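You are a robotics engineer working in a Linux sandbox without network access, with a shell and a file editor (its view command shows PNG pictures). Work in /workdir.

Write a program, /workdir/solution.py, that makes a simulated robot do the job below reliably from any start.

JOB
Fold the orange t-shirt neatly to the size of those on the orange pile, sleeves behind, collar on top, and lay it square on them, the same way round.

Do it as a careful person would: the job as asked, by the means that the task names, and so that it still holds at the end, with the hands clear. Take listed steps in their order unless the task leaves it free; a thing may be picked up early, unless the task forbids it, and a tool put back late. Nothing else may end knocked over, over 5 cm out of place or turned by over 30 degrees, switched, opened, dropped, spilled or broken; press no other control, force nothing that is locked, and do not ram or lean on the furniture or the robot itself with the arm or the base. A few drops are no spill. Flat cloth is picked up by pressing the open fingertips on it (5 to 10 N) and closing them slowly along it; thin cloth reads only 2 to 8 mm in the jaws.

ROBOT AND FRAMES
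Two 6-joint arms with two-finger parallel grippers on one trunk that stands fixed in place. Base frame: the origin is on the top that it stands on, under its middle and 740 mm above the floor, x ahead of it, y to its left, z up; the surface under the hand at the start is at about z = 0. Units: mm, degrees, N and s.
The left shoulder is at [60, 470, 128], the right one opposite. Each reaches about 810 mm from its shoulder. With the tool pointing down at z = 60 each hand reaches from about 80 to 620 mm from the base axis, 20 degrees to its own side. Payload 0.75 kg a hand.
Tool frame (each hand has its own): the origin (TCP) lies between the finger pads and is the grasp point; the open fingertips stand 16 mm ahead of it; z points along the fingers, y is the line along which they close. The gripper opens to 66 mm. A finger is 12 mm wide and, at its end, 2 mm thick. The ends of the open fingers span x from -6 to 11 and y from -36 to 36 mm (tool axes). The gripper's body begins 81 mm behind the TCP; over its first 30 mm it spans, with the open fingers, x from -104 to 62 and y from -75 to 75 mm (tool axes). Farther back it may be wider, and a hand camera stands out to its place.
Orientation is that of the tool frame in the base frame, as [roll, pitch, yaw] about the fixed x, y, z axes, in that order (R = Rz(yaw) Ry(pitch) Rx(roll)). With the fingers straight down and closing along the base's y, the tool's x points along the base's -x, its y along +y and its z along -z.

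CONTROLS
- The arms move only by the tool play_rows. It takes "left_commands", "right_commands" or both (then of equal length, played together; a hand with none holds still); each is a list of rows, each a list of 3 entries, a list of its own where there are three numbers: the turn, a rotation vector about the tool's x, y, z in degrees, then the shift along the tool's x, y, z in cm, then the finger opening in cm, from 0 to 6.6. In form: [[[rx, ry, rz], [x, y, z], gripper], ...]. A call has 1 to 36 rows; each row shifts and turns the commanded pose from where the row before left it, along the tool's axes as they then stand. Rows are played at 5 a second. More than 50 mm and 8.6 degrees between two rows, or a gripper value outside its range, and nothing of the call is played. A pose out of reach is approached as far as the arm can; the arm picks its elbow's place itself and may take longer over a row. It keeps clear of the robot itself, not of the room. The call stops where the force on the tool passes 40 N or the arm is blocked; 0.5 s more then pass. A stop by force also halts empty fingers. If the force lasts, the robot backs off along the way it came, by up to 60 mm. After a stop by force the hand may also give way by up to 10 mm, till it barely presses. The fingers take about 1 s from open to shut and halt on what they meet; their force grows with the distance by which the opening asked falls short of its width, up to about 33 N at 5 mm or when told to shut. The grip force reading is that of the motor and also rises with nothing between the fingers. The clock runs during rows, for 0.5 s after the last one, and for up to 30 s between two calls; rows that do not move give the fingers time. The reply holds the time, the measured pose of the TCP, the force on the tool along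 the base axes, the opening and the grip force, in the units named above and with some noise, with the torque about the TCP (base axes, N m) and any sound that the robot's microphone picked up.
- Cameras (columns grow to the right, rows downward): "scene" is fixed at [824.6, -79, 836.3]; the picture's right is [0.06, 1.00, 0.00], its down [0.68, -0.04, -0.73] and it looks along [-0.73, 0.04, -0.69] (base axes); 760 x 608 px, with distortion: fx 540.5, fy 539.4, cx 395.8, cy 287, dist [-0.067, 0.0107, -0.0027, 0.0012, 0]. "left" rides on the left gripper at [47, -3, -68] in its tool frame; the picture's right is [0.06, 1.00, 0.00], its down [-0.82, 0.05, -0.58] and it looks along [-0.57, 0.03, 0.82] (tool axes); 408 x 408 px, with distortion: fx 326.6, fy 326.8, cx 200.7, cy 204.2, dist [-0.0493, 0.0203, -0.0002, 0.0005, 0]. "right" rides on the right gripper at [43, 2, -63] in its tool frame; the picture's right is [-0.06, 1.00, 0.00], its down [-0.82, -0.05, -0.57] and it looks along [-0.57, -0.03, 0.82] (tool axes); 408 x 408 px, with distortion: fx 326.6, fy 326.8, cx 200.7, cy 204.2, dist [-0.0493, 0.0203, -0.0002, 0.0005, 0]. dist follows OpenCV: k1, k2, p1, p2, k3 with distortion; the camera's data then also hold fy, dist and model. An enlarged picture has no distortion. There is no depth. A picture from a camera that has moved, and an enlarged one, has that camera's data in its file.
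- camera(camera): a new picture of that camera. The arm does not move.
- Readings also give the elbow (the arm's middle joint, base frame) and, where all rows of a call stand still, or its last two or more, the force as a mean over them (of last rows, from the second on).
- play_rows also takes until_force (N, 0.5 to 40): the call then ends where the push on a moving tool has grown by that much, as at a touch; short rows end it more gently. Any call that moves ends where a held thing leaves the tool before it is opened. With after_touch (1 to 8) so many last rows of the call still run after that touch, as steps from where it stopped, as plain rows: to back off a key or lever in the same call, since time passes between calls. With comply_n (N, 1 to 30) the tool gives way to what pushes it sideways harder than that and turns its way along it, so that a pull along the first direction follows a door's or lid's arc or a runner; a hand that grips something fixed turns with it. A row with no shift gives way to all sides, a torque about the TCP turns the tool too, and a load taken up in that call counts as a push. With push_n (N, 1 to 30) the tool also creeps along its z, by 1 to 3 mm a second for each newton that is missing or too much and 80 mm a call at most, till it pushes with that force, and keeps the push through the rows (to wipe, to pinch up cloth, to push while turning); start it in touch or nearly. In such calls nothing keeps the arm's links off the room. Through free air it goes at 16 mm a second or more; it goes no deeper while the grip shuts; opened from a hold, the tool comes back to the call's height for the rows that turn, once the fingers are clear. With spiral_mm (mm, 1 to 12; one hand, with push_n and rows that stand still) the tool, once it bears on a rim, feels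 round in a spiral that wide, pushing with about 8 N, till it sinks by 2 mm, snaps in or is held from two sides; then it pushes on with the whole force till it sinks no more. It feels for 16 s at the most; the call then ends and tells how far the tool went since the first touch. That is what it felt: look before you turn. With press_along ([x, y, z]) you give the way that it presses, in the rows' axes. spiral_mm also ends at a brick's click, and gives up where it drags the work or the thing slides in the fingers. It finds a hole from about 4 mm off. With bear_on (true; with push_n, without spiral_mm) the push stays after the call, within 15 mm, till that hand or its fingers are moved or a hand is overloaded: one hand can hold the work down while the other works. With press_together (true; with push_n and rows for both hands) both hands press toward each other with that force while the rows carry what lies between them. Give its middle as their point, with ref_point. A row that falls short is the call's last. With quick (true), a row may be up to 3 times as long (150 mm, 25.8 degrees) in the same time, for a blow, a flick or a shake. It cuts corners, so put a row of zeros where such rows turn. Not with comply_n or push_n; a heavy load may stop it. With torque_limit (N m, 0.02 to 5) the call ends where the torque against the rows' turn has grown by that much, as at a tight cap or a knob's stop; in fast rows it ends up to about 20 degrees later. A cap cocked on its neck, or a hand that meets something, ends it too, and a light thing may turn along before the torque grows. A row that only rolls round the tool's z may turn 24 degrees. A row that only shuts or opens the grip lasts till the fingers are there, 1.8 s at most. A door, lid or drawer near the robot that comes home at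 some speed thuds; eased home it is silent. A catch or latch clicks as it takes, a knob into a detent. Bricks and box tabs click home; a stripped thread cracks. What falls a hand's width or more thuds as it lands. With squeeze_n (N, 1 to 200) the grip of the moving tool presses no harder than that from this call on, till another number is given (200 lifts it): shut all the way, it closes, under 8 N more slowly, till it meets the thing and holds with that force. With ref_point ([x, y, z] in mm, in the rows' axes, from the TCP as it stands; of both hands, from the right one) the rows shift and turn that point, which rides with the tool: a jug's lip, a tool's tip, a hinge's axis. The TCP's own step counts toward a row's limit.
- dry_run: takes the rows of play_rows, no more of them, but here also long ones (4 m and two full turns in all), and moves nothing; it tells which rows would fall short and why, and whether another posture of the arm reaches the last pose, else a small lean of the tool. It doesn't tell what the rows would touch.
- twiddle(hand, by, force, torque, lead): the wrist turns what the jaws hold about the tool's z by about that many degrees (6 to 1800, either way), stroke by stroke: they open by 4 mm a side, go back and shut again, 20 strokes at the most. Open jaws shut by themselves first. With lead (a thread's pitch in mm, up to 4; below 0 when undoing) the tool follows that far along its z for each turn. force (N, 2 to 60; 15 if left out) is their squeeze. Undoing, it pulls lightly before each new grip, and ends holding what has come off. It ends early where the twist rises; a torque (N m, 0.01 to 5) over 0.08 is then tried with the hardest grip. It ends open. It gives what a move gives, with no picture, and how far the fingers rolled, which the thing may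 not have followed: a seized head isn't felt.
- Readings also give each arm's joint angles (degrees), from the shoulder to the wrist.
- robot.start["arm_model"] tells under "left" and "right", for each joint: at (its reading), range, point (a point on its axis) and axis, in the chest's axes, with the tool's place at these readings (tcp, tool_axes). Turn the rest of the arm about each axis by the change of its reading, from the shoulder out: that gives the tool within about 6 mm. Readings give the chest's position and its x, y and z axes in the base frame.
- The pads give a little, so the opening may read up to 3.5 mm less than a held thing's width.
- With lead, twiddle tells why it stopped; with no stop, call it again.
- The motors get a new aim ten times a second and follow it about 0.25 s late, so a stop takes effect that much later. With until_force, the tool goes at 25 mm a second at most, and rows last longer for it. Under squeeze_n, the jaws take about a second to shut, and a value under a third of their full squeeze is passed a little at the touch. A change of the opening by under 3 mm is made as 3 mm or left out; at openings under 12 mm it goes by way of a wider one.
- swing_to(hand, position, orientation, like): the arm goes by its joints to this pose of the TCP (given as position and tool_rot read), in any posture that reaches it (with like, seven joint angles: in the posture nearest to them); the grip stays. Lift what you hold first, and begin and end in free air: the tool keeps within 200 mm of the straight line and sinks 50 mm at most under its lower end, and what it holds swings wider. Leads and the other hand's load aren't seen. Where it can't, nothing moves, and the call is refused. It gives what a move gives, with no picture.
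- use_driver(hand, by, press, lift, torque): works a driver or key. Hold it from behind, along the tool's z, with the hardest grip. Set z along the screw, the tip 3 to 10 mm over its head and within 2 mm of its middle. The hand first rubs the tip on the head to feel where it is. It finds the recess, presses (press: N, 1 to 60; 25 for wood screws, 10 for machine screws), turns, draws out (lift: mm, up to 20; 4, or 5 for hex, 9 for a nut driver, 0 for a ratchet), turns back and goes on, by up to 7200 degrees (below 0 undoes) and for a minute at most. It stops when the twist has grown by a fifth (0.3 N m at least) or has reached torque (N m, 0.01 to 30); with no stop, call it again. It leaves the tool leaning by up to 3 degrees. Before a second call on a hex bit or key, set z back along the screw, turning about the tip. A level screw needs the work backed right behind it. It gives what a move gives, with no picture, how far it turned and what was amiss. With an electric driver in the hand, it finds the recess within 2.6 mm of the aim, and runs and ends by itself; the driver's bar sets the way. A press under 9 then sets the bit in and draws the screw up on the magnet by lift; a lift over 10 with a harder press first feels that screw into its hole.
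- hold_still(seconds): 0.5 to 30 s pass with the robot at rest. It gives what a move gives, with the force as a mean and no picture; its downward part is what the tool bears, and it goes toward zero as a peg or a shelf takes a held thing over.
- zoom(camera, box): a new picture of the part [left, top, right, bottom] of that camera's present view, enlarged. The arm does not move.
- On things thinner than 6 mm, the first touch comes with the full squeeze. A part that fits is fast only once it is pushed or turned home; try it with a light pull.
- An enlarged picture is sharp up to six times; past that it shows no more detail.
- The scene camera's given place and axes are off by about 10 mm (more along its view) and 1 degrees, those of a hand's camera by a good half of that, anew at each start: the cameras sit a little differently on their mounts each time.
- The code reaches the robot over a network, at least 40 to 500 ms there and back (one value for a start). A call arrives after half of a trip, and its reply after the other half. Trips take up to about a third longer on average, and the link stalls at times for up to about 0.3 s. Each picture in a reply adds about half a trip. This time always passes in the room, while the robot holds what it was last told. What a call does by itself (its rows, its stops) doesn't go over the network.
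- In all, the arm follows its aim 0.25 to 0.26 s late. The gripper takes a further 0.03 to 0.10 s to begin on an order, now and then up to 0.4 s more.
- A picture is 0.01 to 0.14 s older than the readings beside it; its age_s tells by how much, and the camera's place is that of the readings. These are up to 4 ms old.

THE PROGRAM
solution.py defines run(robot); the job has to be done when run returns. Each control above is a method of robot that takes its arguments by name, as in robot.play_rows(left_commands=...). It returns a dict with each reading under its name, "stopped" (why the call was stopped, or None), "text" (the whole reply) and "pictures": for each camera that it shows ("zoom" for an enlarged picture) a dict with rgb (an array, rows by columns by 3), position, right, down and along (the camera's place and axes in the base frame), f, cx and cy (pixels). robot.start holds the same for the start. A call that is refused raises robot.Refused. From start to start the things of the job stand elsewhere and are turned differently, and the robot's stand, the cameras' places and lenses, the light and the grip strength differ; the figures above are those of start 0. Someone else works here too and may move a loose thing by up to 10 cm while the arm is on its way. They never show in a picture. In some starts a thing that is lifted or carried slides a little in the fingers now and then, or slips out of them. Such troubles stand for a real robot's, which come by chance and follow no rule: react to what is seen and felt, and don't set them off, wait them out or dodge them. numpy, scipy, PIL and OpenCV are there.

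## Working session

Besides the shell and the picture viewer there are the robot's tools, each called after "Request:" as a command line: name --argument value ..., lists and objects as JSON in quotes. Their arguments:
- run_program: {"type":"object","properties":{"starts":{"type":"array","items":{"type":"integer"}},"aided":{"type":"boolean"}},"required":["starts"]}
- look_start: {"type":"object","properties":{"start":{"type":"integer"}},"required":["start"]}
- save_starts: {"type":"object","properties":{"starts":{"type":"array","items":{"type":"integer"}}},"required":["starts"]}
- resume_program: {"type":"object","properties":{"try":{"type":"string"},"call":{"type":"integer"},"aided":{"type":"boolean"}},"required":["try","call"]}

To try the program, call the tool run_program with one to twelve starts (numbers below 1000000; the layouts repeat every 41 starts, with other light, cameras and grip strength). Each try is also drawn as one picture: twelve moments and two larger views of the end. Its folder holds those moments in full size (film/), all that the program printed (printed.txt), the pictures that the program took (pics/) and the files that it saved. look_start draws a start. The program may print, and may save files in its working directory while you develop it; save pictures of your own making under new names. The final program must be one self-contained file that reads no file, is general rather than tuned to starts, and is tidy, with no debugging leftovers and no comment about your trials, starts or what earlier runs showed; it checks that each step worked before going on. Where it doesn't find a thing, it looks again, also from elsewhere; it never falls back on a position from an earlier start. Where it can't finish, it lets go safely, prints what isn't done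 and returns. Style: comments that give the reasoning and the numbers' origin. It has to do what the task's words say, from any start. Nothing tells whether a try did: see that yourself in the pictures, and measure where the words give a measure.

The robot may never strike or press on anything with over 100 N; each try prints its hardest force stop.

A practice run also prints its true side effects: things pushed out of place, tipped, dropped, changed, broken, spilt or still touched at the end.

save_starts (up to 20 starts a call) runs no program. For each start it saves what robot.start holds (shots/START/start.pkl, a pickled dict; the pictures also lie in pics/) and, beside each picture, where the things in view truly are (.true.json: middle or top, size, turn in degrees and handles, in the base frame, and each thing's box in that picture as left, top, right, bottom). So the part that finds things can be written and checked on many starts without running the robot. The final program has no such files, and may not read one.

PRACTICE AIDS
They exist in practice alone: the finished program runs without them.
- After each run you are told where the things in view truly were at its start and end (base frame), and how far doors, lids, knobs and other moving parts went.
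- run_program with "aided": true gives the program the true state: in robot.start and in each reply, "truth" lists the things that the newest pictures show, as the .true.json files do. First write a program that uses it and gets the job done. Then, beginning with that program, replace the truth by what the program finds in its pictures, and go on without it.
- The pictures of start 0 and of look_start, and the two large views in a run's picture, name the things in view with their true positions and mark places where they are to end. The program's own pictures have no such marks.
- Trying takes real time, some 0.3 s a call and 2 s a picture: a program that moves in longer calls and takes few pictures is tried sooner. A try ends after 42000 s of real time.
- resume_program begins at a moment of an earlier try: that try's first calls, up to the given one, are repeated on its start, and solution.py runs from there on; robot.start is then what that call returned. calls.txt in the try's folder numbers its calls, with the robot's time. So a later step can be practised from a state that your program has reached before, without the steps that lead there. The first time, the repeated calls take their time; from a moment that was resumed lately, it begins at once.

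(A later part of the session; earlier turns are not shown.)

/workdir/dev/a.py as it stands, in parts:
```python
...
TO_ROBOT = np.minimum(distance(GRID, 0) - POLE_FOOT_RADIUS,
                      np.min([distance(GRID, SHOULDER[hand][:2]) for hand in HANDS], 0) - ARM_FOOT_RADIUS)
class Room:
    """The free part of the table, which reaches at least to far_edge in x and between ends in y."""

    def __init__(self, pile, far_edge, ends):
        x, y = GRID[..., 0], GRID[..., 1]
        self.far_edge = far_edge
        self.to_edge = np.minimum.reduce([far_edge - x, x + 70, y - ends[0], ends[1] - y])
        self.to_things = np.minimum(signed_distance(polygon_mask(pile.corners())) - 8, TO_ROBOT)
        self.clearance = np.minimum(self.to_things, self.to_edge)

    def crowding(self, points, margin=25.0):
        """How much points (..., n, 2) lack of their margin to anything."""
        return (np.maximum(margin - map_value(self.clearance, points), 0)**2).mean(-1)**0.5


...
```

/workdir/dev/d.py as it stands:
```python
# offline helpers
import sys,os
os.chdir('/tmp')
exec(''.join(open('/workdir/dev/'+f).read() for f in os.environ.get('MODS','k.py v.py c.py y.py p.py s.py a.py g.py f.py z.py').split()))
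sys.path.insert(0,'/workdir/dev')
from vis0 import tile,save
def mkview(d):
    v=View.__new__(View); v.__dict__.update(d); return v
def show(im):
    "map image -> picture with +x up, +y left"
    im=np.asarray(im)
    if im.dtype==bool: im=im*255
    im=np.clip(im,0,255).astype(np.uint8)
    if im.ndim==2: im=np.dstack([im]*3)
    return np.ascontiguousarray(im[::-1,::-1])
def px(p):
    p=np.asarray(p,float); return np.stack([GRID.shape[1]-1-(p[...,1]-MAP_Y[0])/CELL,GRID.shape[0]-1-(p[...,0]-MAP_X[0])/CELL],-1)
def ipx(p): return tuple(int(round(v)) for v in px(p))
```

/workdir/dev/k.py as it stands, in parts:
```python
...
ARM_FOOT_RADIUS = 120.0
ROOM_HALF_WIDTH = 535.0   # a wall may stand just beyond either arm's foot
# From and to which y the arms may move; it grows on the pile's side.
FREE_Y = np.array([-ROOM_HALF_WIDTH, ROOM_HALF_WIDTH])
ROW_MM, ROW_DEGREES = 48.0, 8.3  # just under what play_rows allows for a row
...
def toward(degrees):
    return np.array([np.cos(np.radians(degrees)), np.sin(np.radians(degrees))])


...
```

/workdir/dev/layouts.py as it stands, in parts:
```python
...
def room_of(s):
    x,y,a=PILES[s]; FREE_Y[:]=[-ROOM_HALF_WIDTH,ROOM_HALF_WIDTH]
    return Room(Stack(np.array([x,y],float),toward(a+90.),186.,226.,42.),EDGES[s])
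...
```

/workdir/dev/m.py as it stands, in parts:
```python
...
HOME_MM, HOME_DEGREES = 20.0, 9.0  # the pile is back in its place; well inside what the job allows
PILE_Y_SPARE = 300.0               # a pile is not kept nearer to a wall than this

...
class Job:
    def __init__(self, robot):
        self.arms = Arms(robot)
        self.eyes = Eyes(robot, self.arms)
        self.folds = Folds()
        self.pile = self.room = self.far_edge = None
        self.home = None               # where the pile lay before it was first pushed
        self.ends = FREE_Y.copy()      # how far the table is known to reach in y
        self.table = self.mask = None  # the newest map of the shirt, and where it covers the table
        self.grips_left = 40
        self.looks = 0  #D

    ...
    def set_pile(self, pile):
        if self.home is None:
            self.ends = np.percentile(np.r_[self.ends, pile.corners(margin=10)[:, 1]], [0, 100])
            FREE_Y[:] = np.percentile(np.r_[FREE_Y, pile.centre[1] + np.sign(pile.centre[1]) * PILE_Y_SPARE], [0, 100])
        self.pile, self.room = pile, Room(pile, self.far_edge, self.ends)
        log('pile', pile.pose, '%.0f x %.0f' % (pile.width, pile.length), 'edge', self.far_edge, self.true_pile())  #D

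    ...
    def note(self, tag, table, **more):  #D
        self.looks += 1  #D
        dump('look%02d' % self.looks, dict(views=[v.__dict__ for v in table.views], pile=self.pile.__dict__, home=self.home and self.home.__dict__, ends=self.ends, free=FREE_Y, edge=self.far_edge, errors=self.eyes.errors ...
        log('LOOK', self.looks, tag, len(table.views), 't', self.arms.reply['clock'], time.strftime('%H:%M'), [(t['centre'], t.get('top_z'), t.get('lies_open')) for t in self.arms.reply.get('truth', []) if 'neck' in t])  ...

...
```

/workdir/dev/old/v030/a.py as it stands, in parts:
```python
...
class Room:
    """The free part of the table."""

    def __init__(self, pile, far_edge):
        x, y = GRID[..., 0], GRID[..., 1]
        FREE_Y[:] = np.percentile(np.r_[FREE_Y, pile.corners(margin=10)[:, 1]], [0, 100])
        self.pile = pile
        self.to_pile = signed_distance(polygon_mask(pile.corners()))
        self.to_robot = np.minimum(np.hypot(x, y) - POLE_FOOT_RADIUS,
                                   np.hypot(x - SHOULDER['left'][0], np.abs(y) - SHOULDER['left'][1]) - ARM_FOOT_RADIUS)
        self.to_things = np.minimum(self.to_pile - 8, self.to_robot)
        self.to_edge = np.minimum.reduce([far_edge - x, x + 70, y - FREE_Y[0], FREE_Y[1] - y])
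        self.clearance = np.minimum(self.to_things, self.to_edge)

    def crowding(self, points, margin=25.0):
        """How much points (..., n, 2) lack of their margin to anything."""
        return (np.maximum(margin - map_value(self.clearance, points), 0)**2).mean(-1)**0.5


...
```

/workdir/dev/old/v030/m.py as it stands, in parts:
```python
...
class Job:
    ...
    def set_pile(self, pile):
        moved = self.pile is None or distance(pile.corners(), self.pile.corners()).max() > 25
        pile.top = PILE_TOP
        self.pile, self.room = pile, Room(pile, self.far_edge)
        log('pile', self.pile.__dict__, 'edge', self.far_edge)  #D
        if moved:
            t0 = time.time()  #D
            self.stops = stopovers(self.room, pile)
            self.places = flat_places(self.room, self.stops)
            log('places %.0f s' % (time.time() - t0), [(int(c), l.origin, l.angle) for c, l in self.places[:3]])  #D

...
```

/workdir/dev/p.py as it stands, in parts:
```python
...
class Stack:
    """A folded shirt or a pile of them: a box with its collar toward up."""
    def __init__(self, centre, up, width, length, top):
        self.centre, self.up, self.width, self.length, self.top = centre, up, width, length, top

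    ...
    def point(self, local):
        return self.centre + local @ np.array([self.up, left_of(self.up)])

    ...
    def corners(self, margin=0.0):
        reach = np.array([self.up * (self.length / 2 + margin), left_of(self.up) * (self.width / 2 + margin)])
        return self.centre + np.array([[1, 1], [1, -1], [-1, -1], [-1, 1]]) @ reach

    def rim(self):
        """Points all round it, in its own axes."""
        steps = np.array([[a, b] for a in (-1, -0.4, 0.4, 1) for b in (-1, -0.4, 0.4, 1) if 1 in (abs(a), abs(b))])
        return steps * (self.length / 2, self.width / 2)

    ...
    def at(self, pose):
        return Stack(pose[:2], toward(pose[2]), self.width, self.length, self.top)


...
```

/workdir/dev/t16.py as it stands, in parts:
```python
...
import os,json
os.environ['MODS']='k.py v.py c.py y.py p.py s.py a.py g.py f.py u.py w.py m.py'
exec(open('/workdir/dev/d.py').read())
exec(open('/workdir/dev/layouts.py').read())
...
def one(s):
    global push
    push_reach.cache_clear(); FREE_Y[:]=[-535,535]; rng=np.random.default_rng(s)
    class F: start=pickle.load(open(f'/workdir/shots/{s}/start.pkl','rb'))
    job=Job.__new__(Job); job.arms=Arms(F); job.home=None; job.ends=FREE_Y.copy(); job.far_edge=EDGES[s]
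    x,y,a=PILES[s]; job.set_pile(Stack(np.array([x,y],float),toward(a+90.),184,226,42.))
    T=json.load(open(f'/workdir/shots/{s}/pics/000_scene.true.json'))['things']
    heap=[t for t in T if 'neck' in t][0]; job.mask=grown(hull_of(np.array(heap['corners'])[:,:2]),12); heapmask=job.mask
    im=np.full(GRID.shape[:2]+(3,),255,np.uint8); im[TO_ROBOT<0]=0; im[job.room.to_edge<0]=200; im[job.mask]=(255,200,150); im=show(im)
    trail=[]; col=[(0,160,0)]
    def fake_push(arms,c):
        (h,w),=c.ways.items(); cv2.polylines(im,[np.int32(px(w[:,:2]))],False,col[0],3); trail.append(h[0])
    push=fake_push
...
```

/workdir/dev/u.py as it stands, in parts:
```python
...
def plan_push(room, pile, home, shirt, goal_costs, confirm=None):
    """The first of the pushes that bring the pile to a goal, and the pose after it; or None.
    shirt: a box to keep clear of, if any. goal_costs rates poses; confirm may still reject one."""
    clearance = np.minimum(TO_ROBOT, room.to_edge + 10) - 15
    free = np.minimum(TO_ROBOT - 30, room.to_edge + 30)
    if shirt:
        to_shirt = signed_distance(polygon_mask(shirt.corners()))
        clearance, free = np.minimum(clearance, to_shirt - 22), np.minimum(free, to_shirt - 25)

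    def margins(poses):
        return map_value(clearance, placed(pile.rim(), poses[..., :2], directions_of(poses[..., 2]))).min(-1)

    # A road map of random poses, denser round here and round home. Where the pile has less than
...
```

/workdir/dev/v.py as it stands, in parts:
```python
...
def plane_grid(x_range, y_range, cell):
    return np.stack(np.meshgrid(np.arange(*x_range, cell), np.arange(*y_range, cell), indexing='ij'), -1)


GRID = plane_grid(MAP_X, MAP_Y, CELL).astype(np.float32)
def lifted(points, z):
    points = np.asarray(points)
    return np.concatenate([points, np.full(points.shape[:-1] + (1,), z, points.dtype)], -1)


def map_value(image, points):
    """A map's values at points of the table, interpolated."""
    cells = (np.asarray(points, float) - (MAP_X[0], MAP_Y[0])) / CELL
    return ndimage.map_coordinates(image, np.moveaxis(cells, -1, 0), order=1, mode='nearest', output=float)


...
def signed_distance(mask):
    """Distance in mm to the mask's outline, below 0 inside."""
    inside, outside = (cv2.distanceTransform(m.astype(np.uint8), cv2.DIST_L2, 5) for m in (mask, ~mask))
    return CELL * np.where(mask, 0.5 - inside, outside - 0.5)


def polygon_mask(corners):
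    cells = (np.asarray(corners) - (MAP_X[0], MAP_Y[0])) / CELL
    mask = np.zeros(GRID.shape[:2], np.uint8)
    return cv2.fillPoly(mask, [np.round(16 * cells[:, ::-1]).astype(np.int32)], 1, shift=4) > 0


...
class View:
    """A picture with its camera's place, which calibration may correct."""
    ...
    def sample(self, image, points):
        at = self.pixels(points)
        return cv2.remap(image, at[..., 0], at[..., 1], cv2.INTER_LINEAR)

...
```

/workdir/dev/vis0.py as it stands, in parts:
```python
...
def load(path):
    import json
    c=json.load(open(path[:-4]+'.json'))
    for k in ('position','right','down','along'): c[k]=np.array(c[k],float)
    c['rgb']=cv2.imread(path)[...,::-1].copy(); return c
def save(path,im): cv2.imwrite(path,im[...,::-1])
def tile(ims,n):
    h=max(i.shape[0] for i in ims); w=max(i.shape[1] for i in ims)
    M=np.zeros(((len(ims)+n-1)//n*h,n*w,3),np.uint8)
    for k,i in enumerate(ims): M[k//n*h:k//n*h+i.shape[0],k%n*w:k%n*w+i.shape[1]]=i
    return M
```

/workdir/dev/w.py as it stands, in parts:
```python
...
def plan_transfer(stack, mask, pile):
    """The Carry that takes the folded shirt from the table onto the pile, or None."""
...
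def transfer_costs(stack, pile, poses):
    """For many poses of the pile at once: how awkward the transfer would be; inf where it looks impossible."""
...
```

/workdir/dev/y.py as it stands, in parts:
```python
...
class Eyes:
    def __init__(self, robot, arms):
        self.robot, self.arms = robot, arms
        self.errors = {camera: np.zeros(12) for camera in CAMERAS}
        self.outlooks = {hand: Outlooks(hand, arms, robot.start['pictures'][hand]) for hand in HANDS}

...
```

View /tmp/a.png

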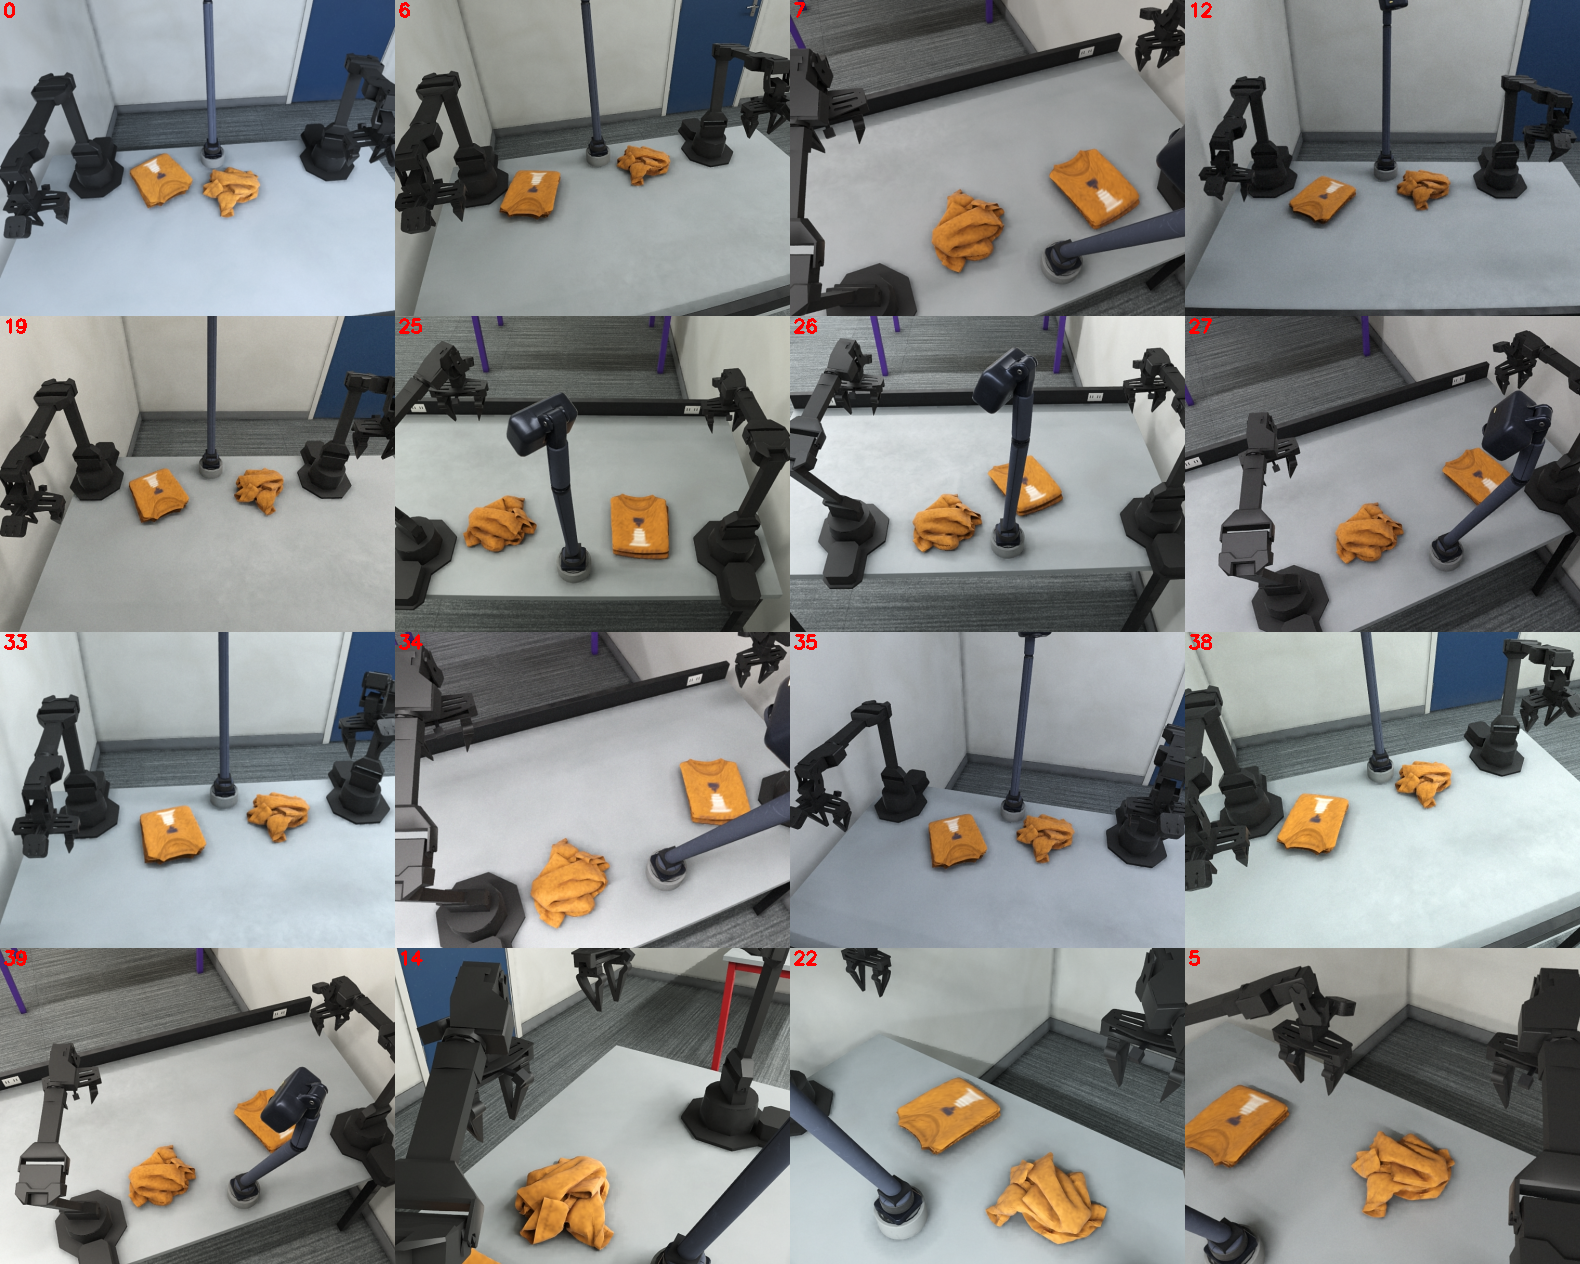

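```bash
cd /workdir/dev; cat > t17.py <<'E'
import os
os.environ['MODS']='k.py v.py c.py y.py p.py s.py a.py'
exec(open('/workdir/dev/d.py').read())
ims=[]
for s in (0,6,7,12,19,25,26,27,33,34,35,38,39):
    S=pickle.load(open(f'/workdir/shots/{s}/start.pkl','rb')); v=View(S['pictures']['scene'],'scene',{})
    row=[]
    for z,xr in ((0.,(-150,750)),(-740.,(-1200,1800))):
        P=plane_grid(xr,(-900,-400),2.0); 
        if z<0: P=np.stack(np.meshgrid(np.linspace(*xr,450),np.arange(-900,-400,2.),indexing='ij'),-1)
        im=show(v.sample(v.rgb,lifted(P,z)))
        for y in (-500,-600,-700,-800):
            c=int((-400-y)/2)
            for r in range(0,450,30): cv2.line(im,(c,r),(c,r+5),(255,0,0),1)
        cv2.putText(im,'%d z%d'%(s,z),(3,16),0,.6,(255,255,0),2); row.append(cv2.resize(im,None,fx=.8,fy=.8,interpolation=cv2.INTER_AREA))
    ims+=row
save('/tmp/a.png',tile(ims,8))
E
python t17.py
```

```text
(no output)
```

View /tmp/a.png

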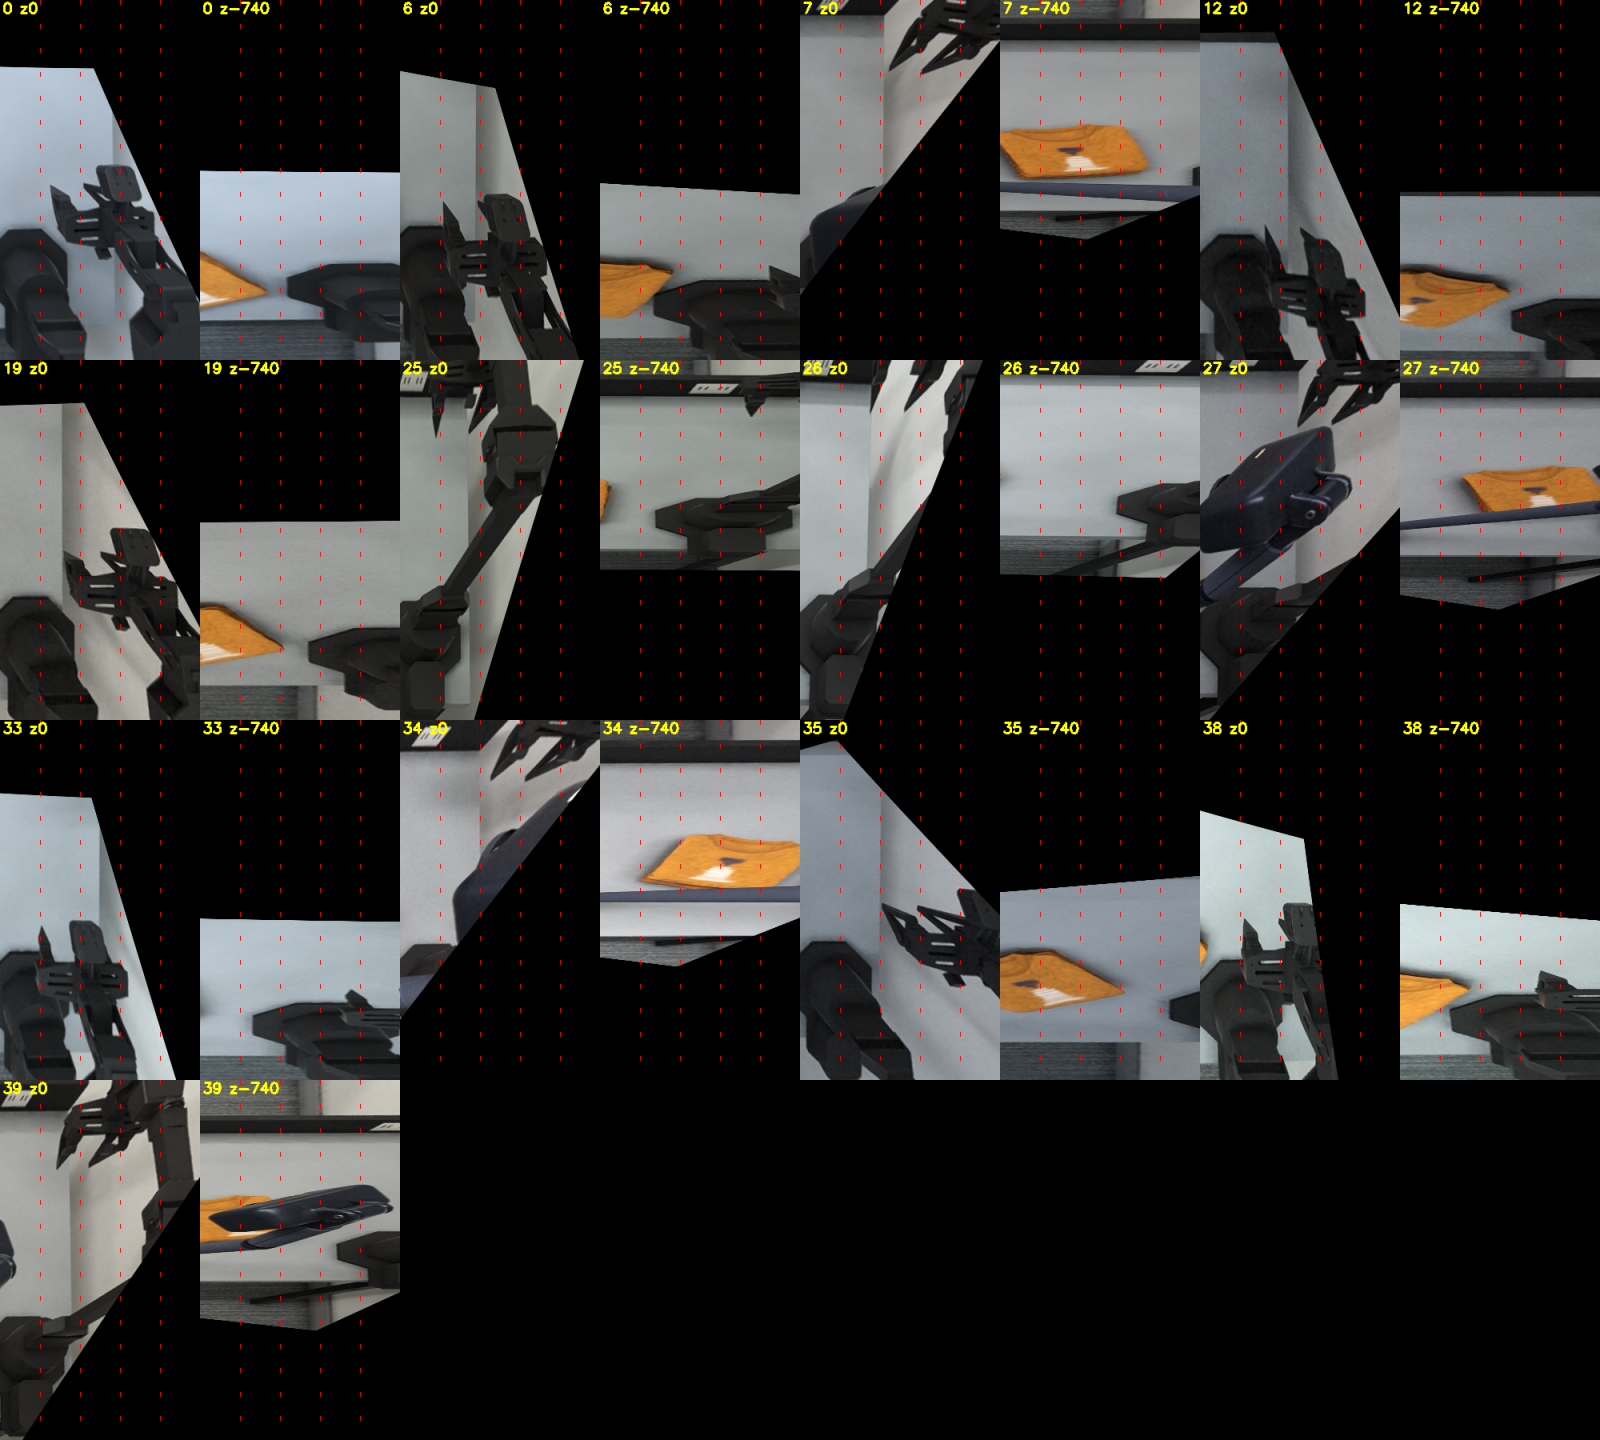

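```bash
cd /workdir/dev; python - <<'E'
k=open('k.py').read()
k=k.replace("""ROOM_HALF_WIDTH = 535.0   # a wall may stand just beyond either arm's foot
""","""TABLE_HALF_WIDTH = 540.0  # the table reaches at least as far as the arms' feet
WALL_GAP = 80.0           # a wall may stand this little beyond its end
""")
k=k.replace("FREE_Y = np.array([-ROOM_HALF_WIDTH, ROOM_HALF_WIDTH])","FREE_Y = np.array([-1, 1]) * (TABLE_HALF_WIDTH + WALL_GAP)")
open('k.py','w').write(k)
m=open('m.py').read()
m=m.replace("PILE_Y_SPARE = 300.0               # a pile is not kept nearer to a wall than this","PILE_SPARE = 220.0                 # the table goes on this far beyond the middle of a pile")
m=m.replace("        self.ends = FREE_Y.copy()      # how far the table is known to reach in y\n","")
m=m.replace("""            self.ends = np.percentile(np.r_[self.ends, pile.corners(margin=10)[:, 1]], [0, 100])
            FREE_Y[:] = np.percentile(np.r_[FREE_Y, pile.centre[1] + np.sign(pile.centre[1]) * PILE_Y_SPARE], [0, 100])
""","""            FREE_Y[:] = np.percentile([*FREE_Y, pile.centre[1] + np.sign(pile.centre[1]) * (PILE_SPARE + WALL_GAP)], [0, 100])
""")
m=m.replace("Room(pile, self.far_edge, self.ends)","Room(pile, self.far_edge)").replace("ends=self.ends, ","")
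open('m.py','w').write(m)
a=open('a.py').read()
a=a.replace('''"""The free part of the table, which reaches at least to far_edge in x and between ends in y."""''','''"""The free part of the table."""''').replace("def __init__(self, pile, far_edge, ends):","def __init__(self, pile, far_edge):")
a=a.replace("y - ends[0], ends[1] - y]","y - FREE_Y[0] - WALL_GAP, FREE_Y[1] - WALL_GAP - y]")
open('a.py','w').write(a)
u=open('u.py').read()
u=u.replace("free = np.minimum(TO_ROBOT - 30, room.to_edge + 30)","free = np.minimum(TO_ROBOT - 30, np.minimum(room.to_edge + 12, room.far_edge - 20 - GRID[..., 0]))")
open('u.py','w').write(u)
E
sed -i 's/FREE_Y\[:\]=\[-535,535\]/FREE_Y[:]=[-620,620]/; s/job.ends=FREE_Y.copy(); //' t16.py; sed -i 's/\[-ROOM_HALF_WIDTH,ROOM_HALF_WIDTH\]/[-620,620]/' layouts.py
cat > t18.py <<'E'
import os
os.environ['MODS']='k.py v.py c.py y.py p.py s.py a.py g.py f.py u.py w.py'
exec(open('/workdir/dev/d.py').read())
from multiprocessing import Pool
pile=Stack(np.array([300.,300]),toward(170),184,226,42)
st=Stack(np.array([float(sys.argv[1]),0]),toward(180),189,233,55); mask=polygon_mask(st.corners())
def one(a):
    im=np.full(GRID.shape[:2]+(3,),255,np.uint8); im[TO_ROBOT<0]=0; im[mask]=(255,200,150); im=show(im)
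    P=np.array([[x,y,a] for x in range(120,560,30) for y in range(-400,420,30)],float)
    c=transfer_costs(st,pile,P); to=signed_distance(mask)
    for p,cc in zip(P,c):
        if map_value(np.minimum(to,TO_ROBOT),pile.at(p).point(pile.rim())).min()<15: continue
        t=plan_transfer(st,mask,pile.at(p)) if np.isfinite(cc) or (p[0]+p[1])%60<30 else None
        cv2.circle(im,ipx(p[:2]),6,(0,0,255) if np.isfinite(cc) else (200,200,200),1)
        if t: cv2.circle(im,ipx(p[:2]),4,(0,200,0) if t.strain<.2 else (255,0,0),-1)
    im=im[90:400,110:610].copy(); cv2.putText(im,str(a),(3,16),0,.6,(200,0,200),2); return im
save('/tmp/a.png',tile(Pool(2).map(one,[180,160,140,120,100,80],1),3))
E
time OMP_NUM_THREADS=1 python t18.py 190
```

```text
real	0m4.056s
user	0m7.442s
sys	0m0.081s
```

View /tmp/a.png

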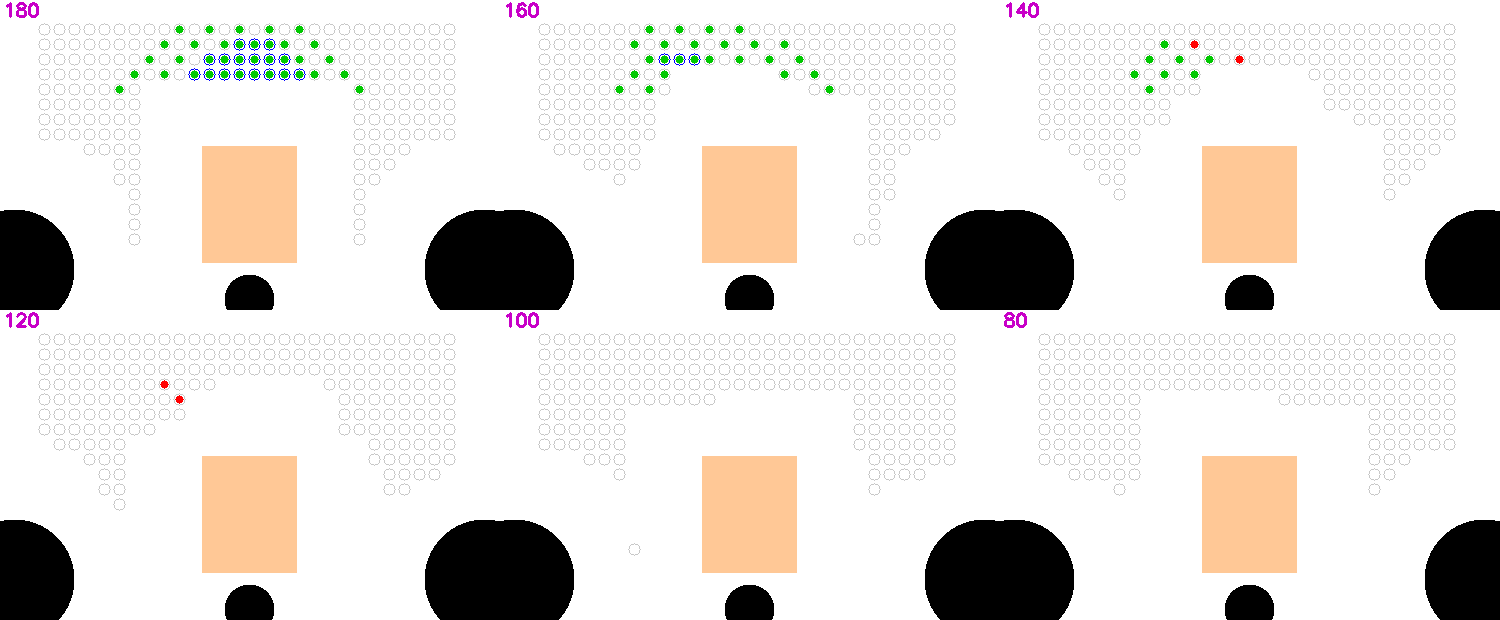

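```bash
cd /workdir; ls dev; wc -l dev/*.py
```

```text
a.py
after.sh
big.py
brief.py
build.sh
c.py
d.py
dry.pkl
e10.py
e11.py
e11lib.py
e12.py
e12lib.py
e13.py
e14.py
e15.py
e16.py
e17.py
e18.py
e19.py
e20.py
e8.py
e8lib.py
e9.py
f.py
fake.py
fin.py
fits.py
g.py
k.py
lay.pkl
lay.py
layouts.py
lib0.py
looks.py
m.py
old
p.py
peeks.py
r.py
res.sh
s.py
sc.py
t10.py
t11.py
t12.py
t13.py
t14.py
t15.py
t16.py
t17.py
t18.py
t7.py
t8.py
t9.py
u.py
v.py
vis0.py
w.py
y.py
z.py
   258 dev/a.py
    28 dev/big.py
    12 dev/brief.py
    82 dev/c.py
    18 dev/d.py
     8 dev/e10.py
    26 dev/e11.py
    16 dev/e11lib.py
    45 dev/e12.py
    42 dev/e12lib.py
    35 dev/e13.py
    33 dev/e14.py
    34 dev/e15.py
    48 dev/e16.py
    34 dev/e17.py
    30 dev/e18.py
    36 dev/e19.py
    42 dev/e20.py
    95 dev/e8.py
    61 dev/e8lib.py
    59 dev/e9.py
   118 dev/f.py
    21 dev/fake.py
    13 dev/fin.py
    23 dev/fits.py
   193 dev/g.py
   298 dev/k.py
    17 dev/lay.py
     8 dev/layouts.py
    96 dev/lib0.py
    28 dev/looks.py
   388 dev/m.py
   123 dev/p.py
     8 dev/peeks.py
    23 dev/r.py
   110 dev/s.py
    11 dev/sc.py
    25 dev/t10.py
     3 dev/t11.py
    22 dev/t12.py
    23 dev/t13.py
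    17 dev/t14.py
    16 dev/t15.py
    39 dev/t16.py
    17 dev/t17.py
    17 dev/t18.py
    12 dev/t7.py
    22 dev/t8.py
     4 dev/t9.py
   144 dev/u.py
   198 dev/v.py
    35 dev/vis0.py
   103 dev/w.py
   109 dev/y.py
   290 dev/z.py
  3616 total
```

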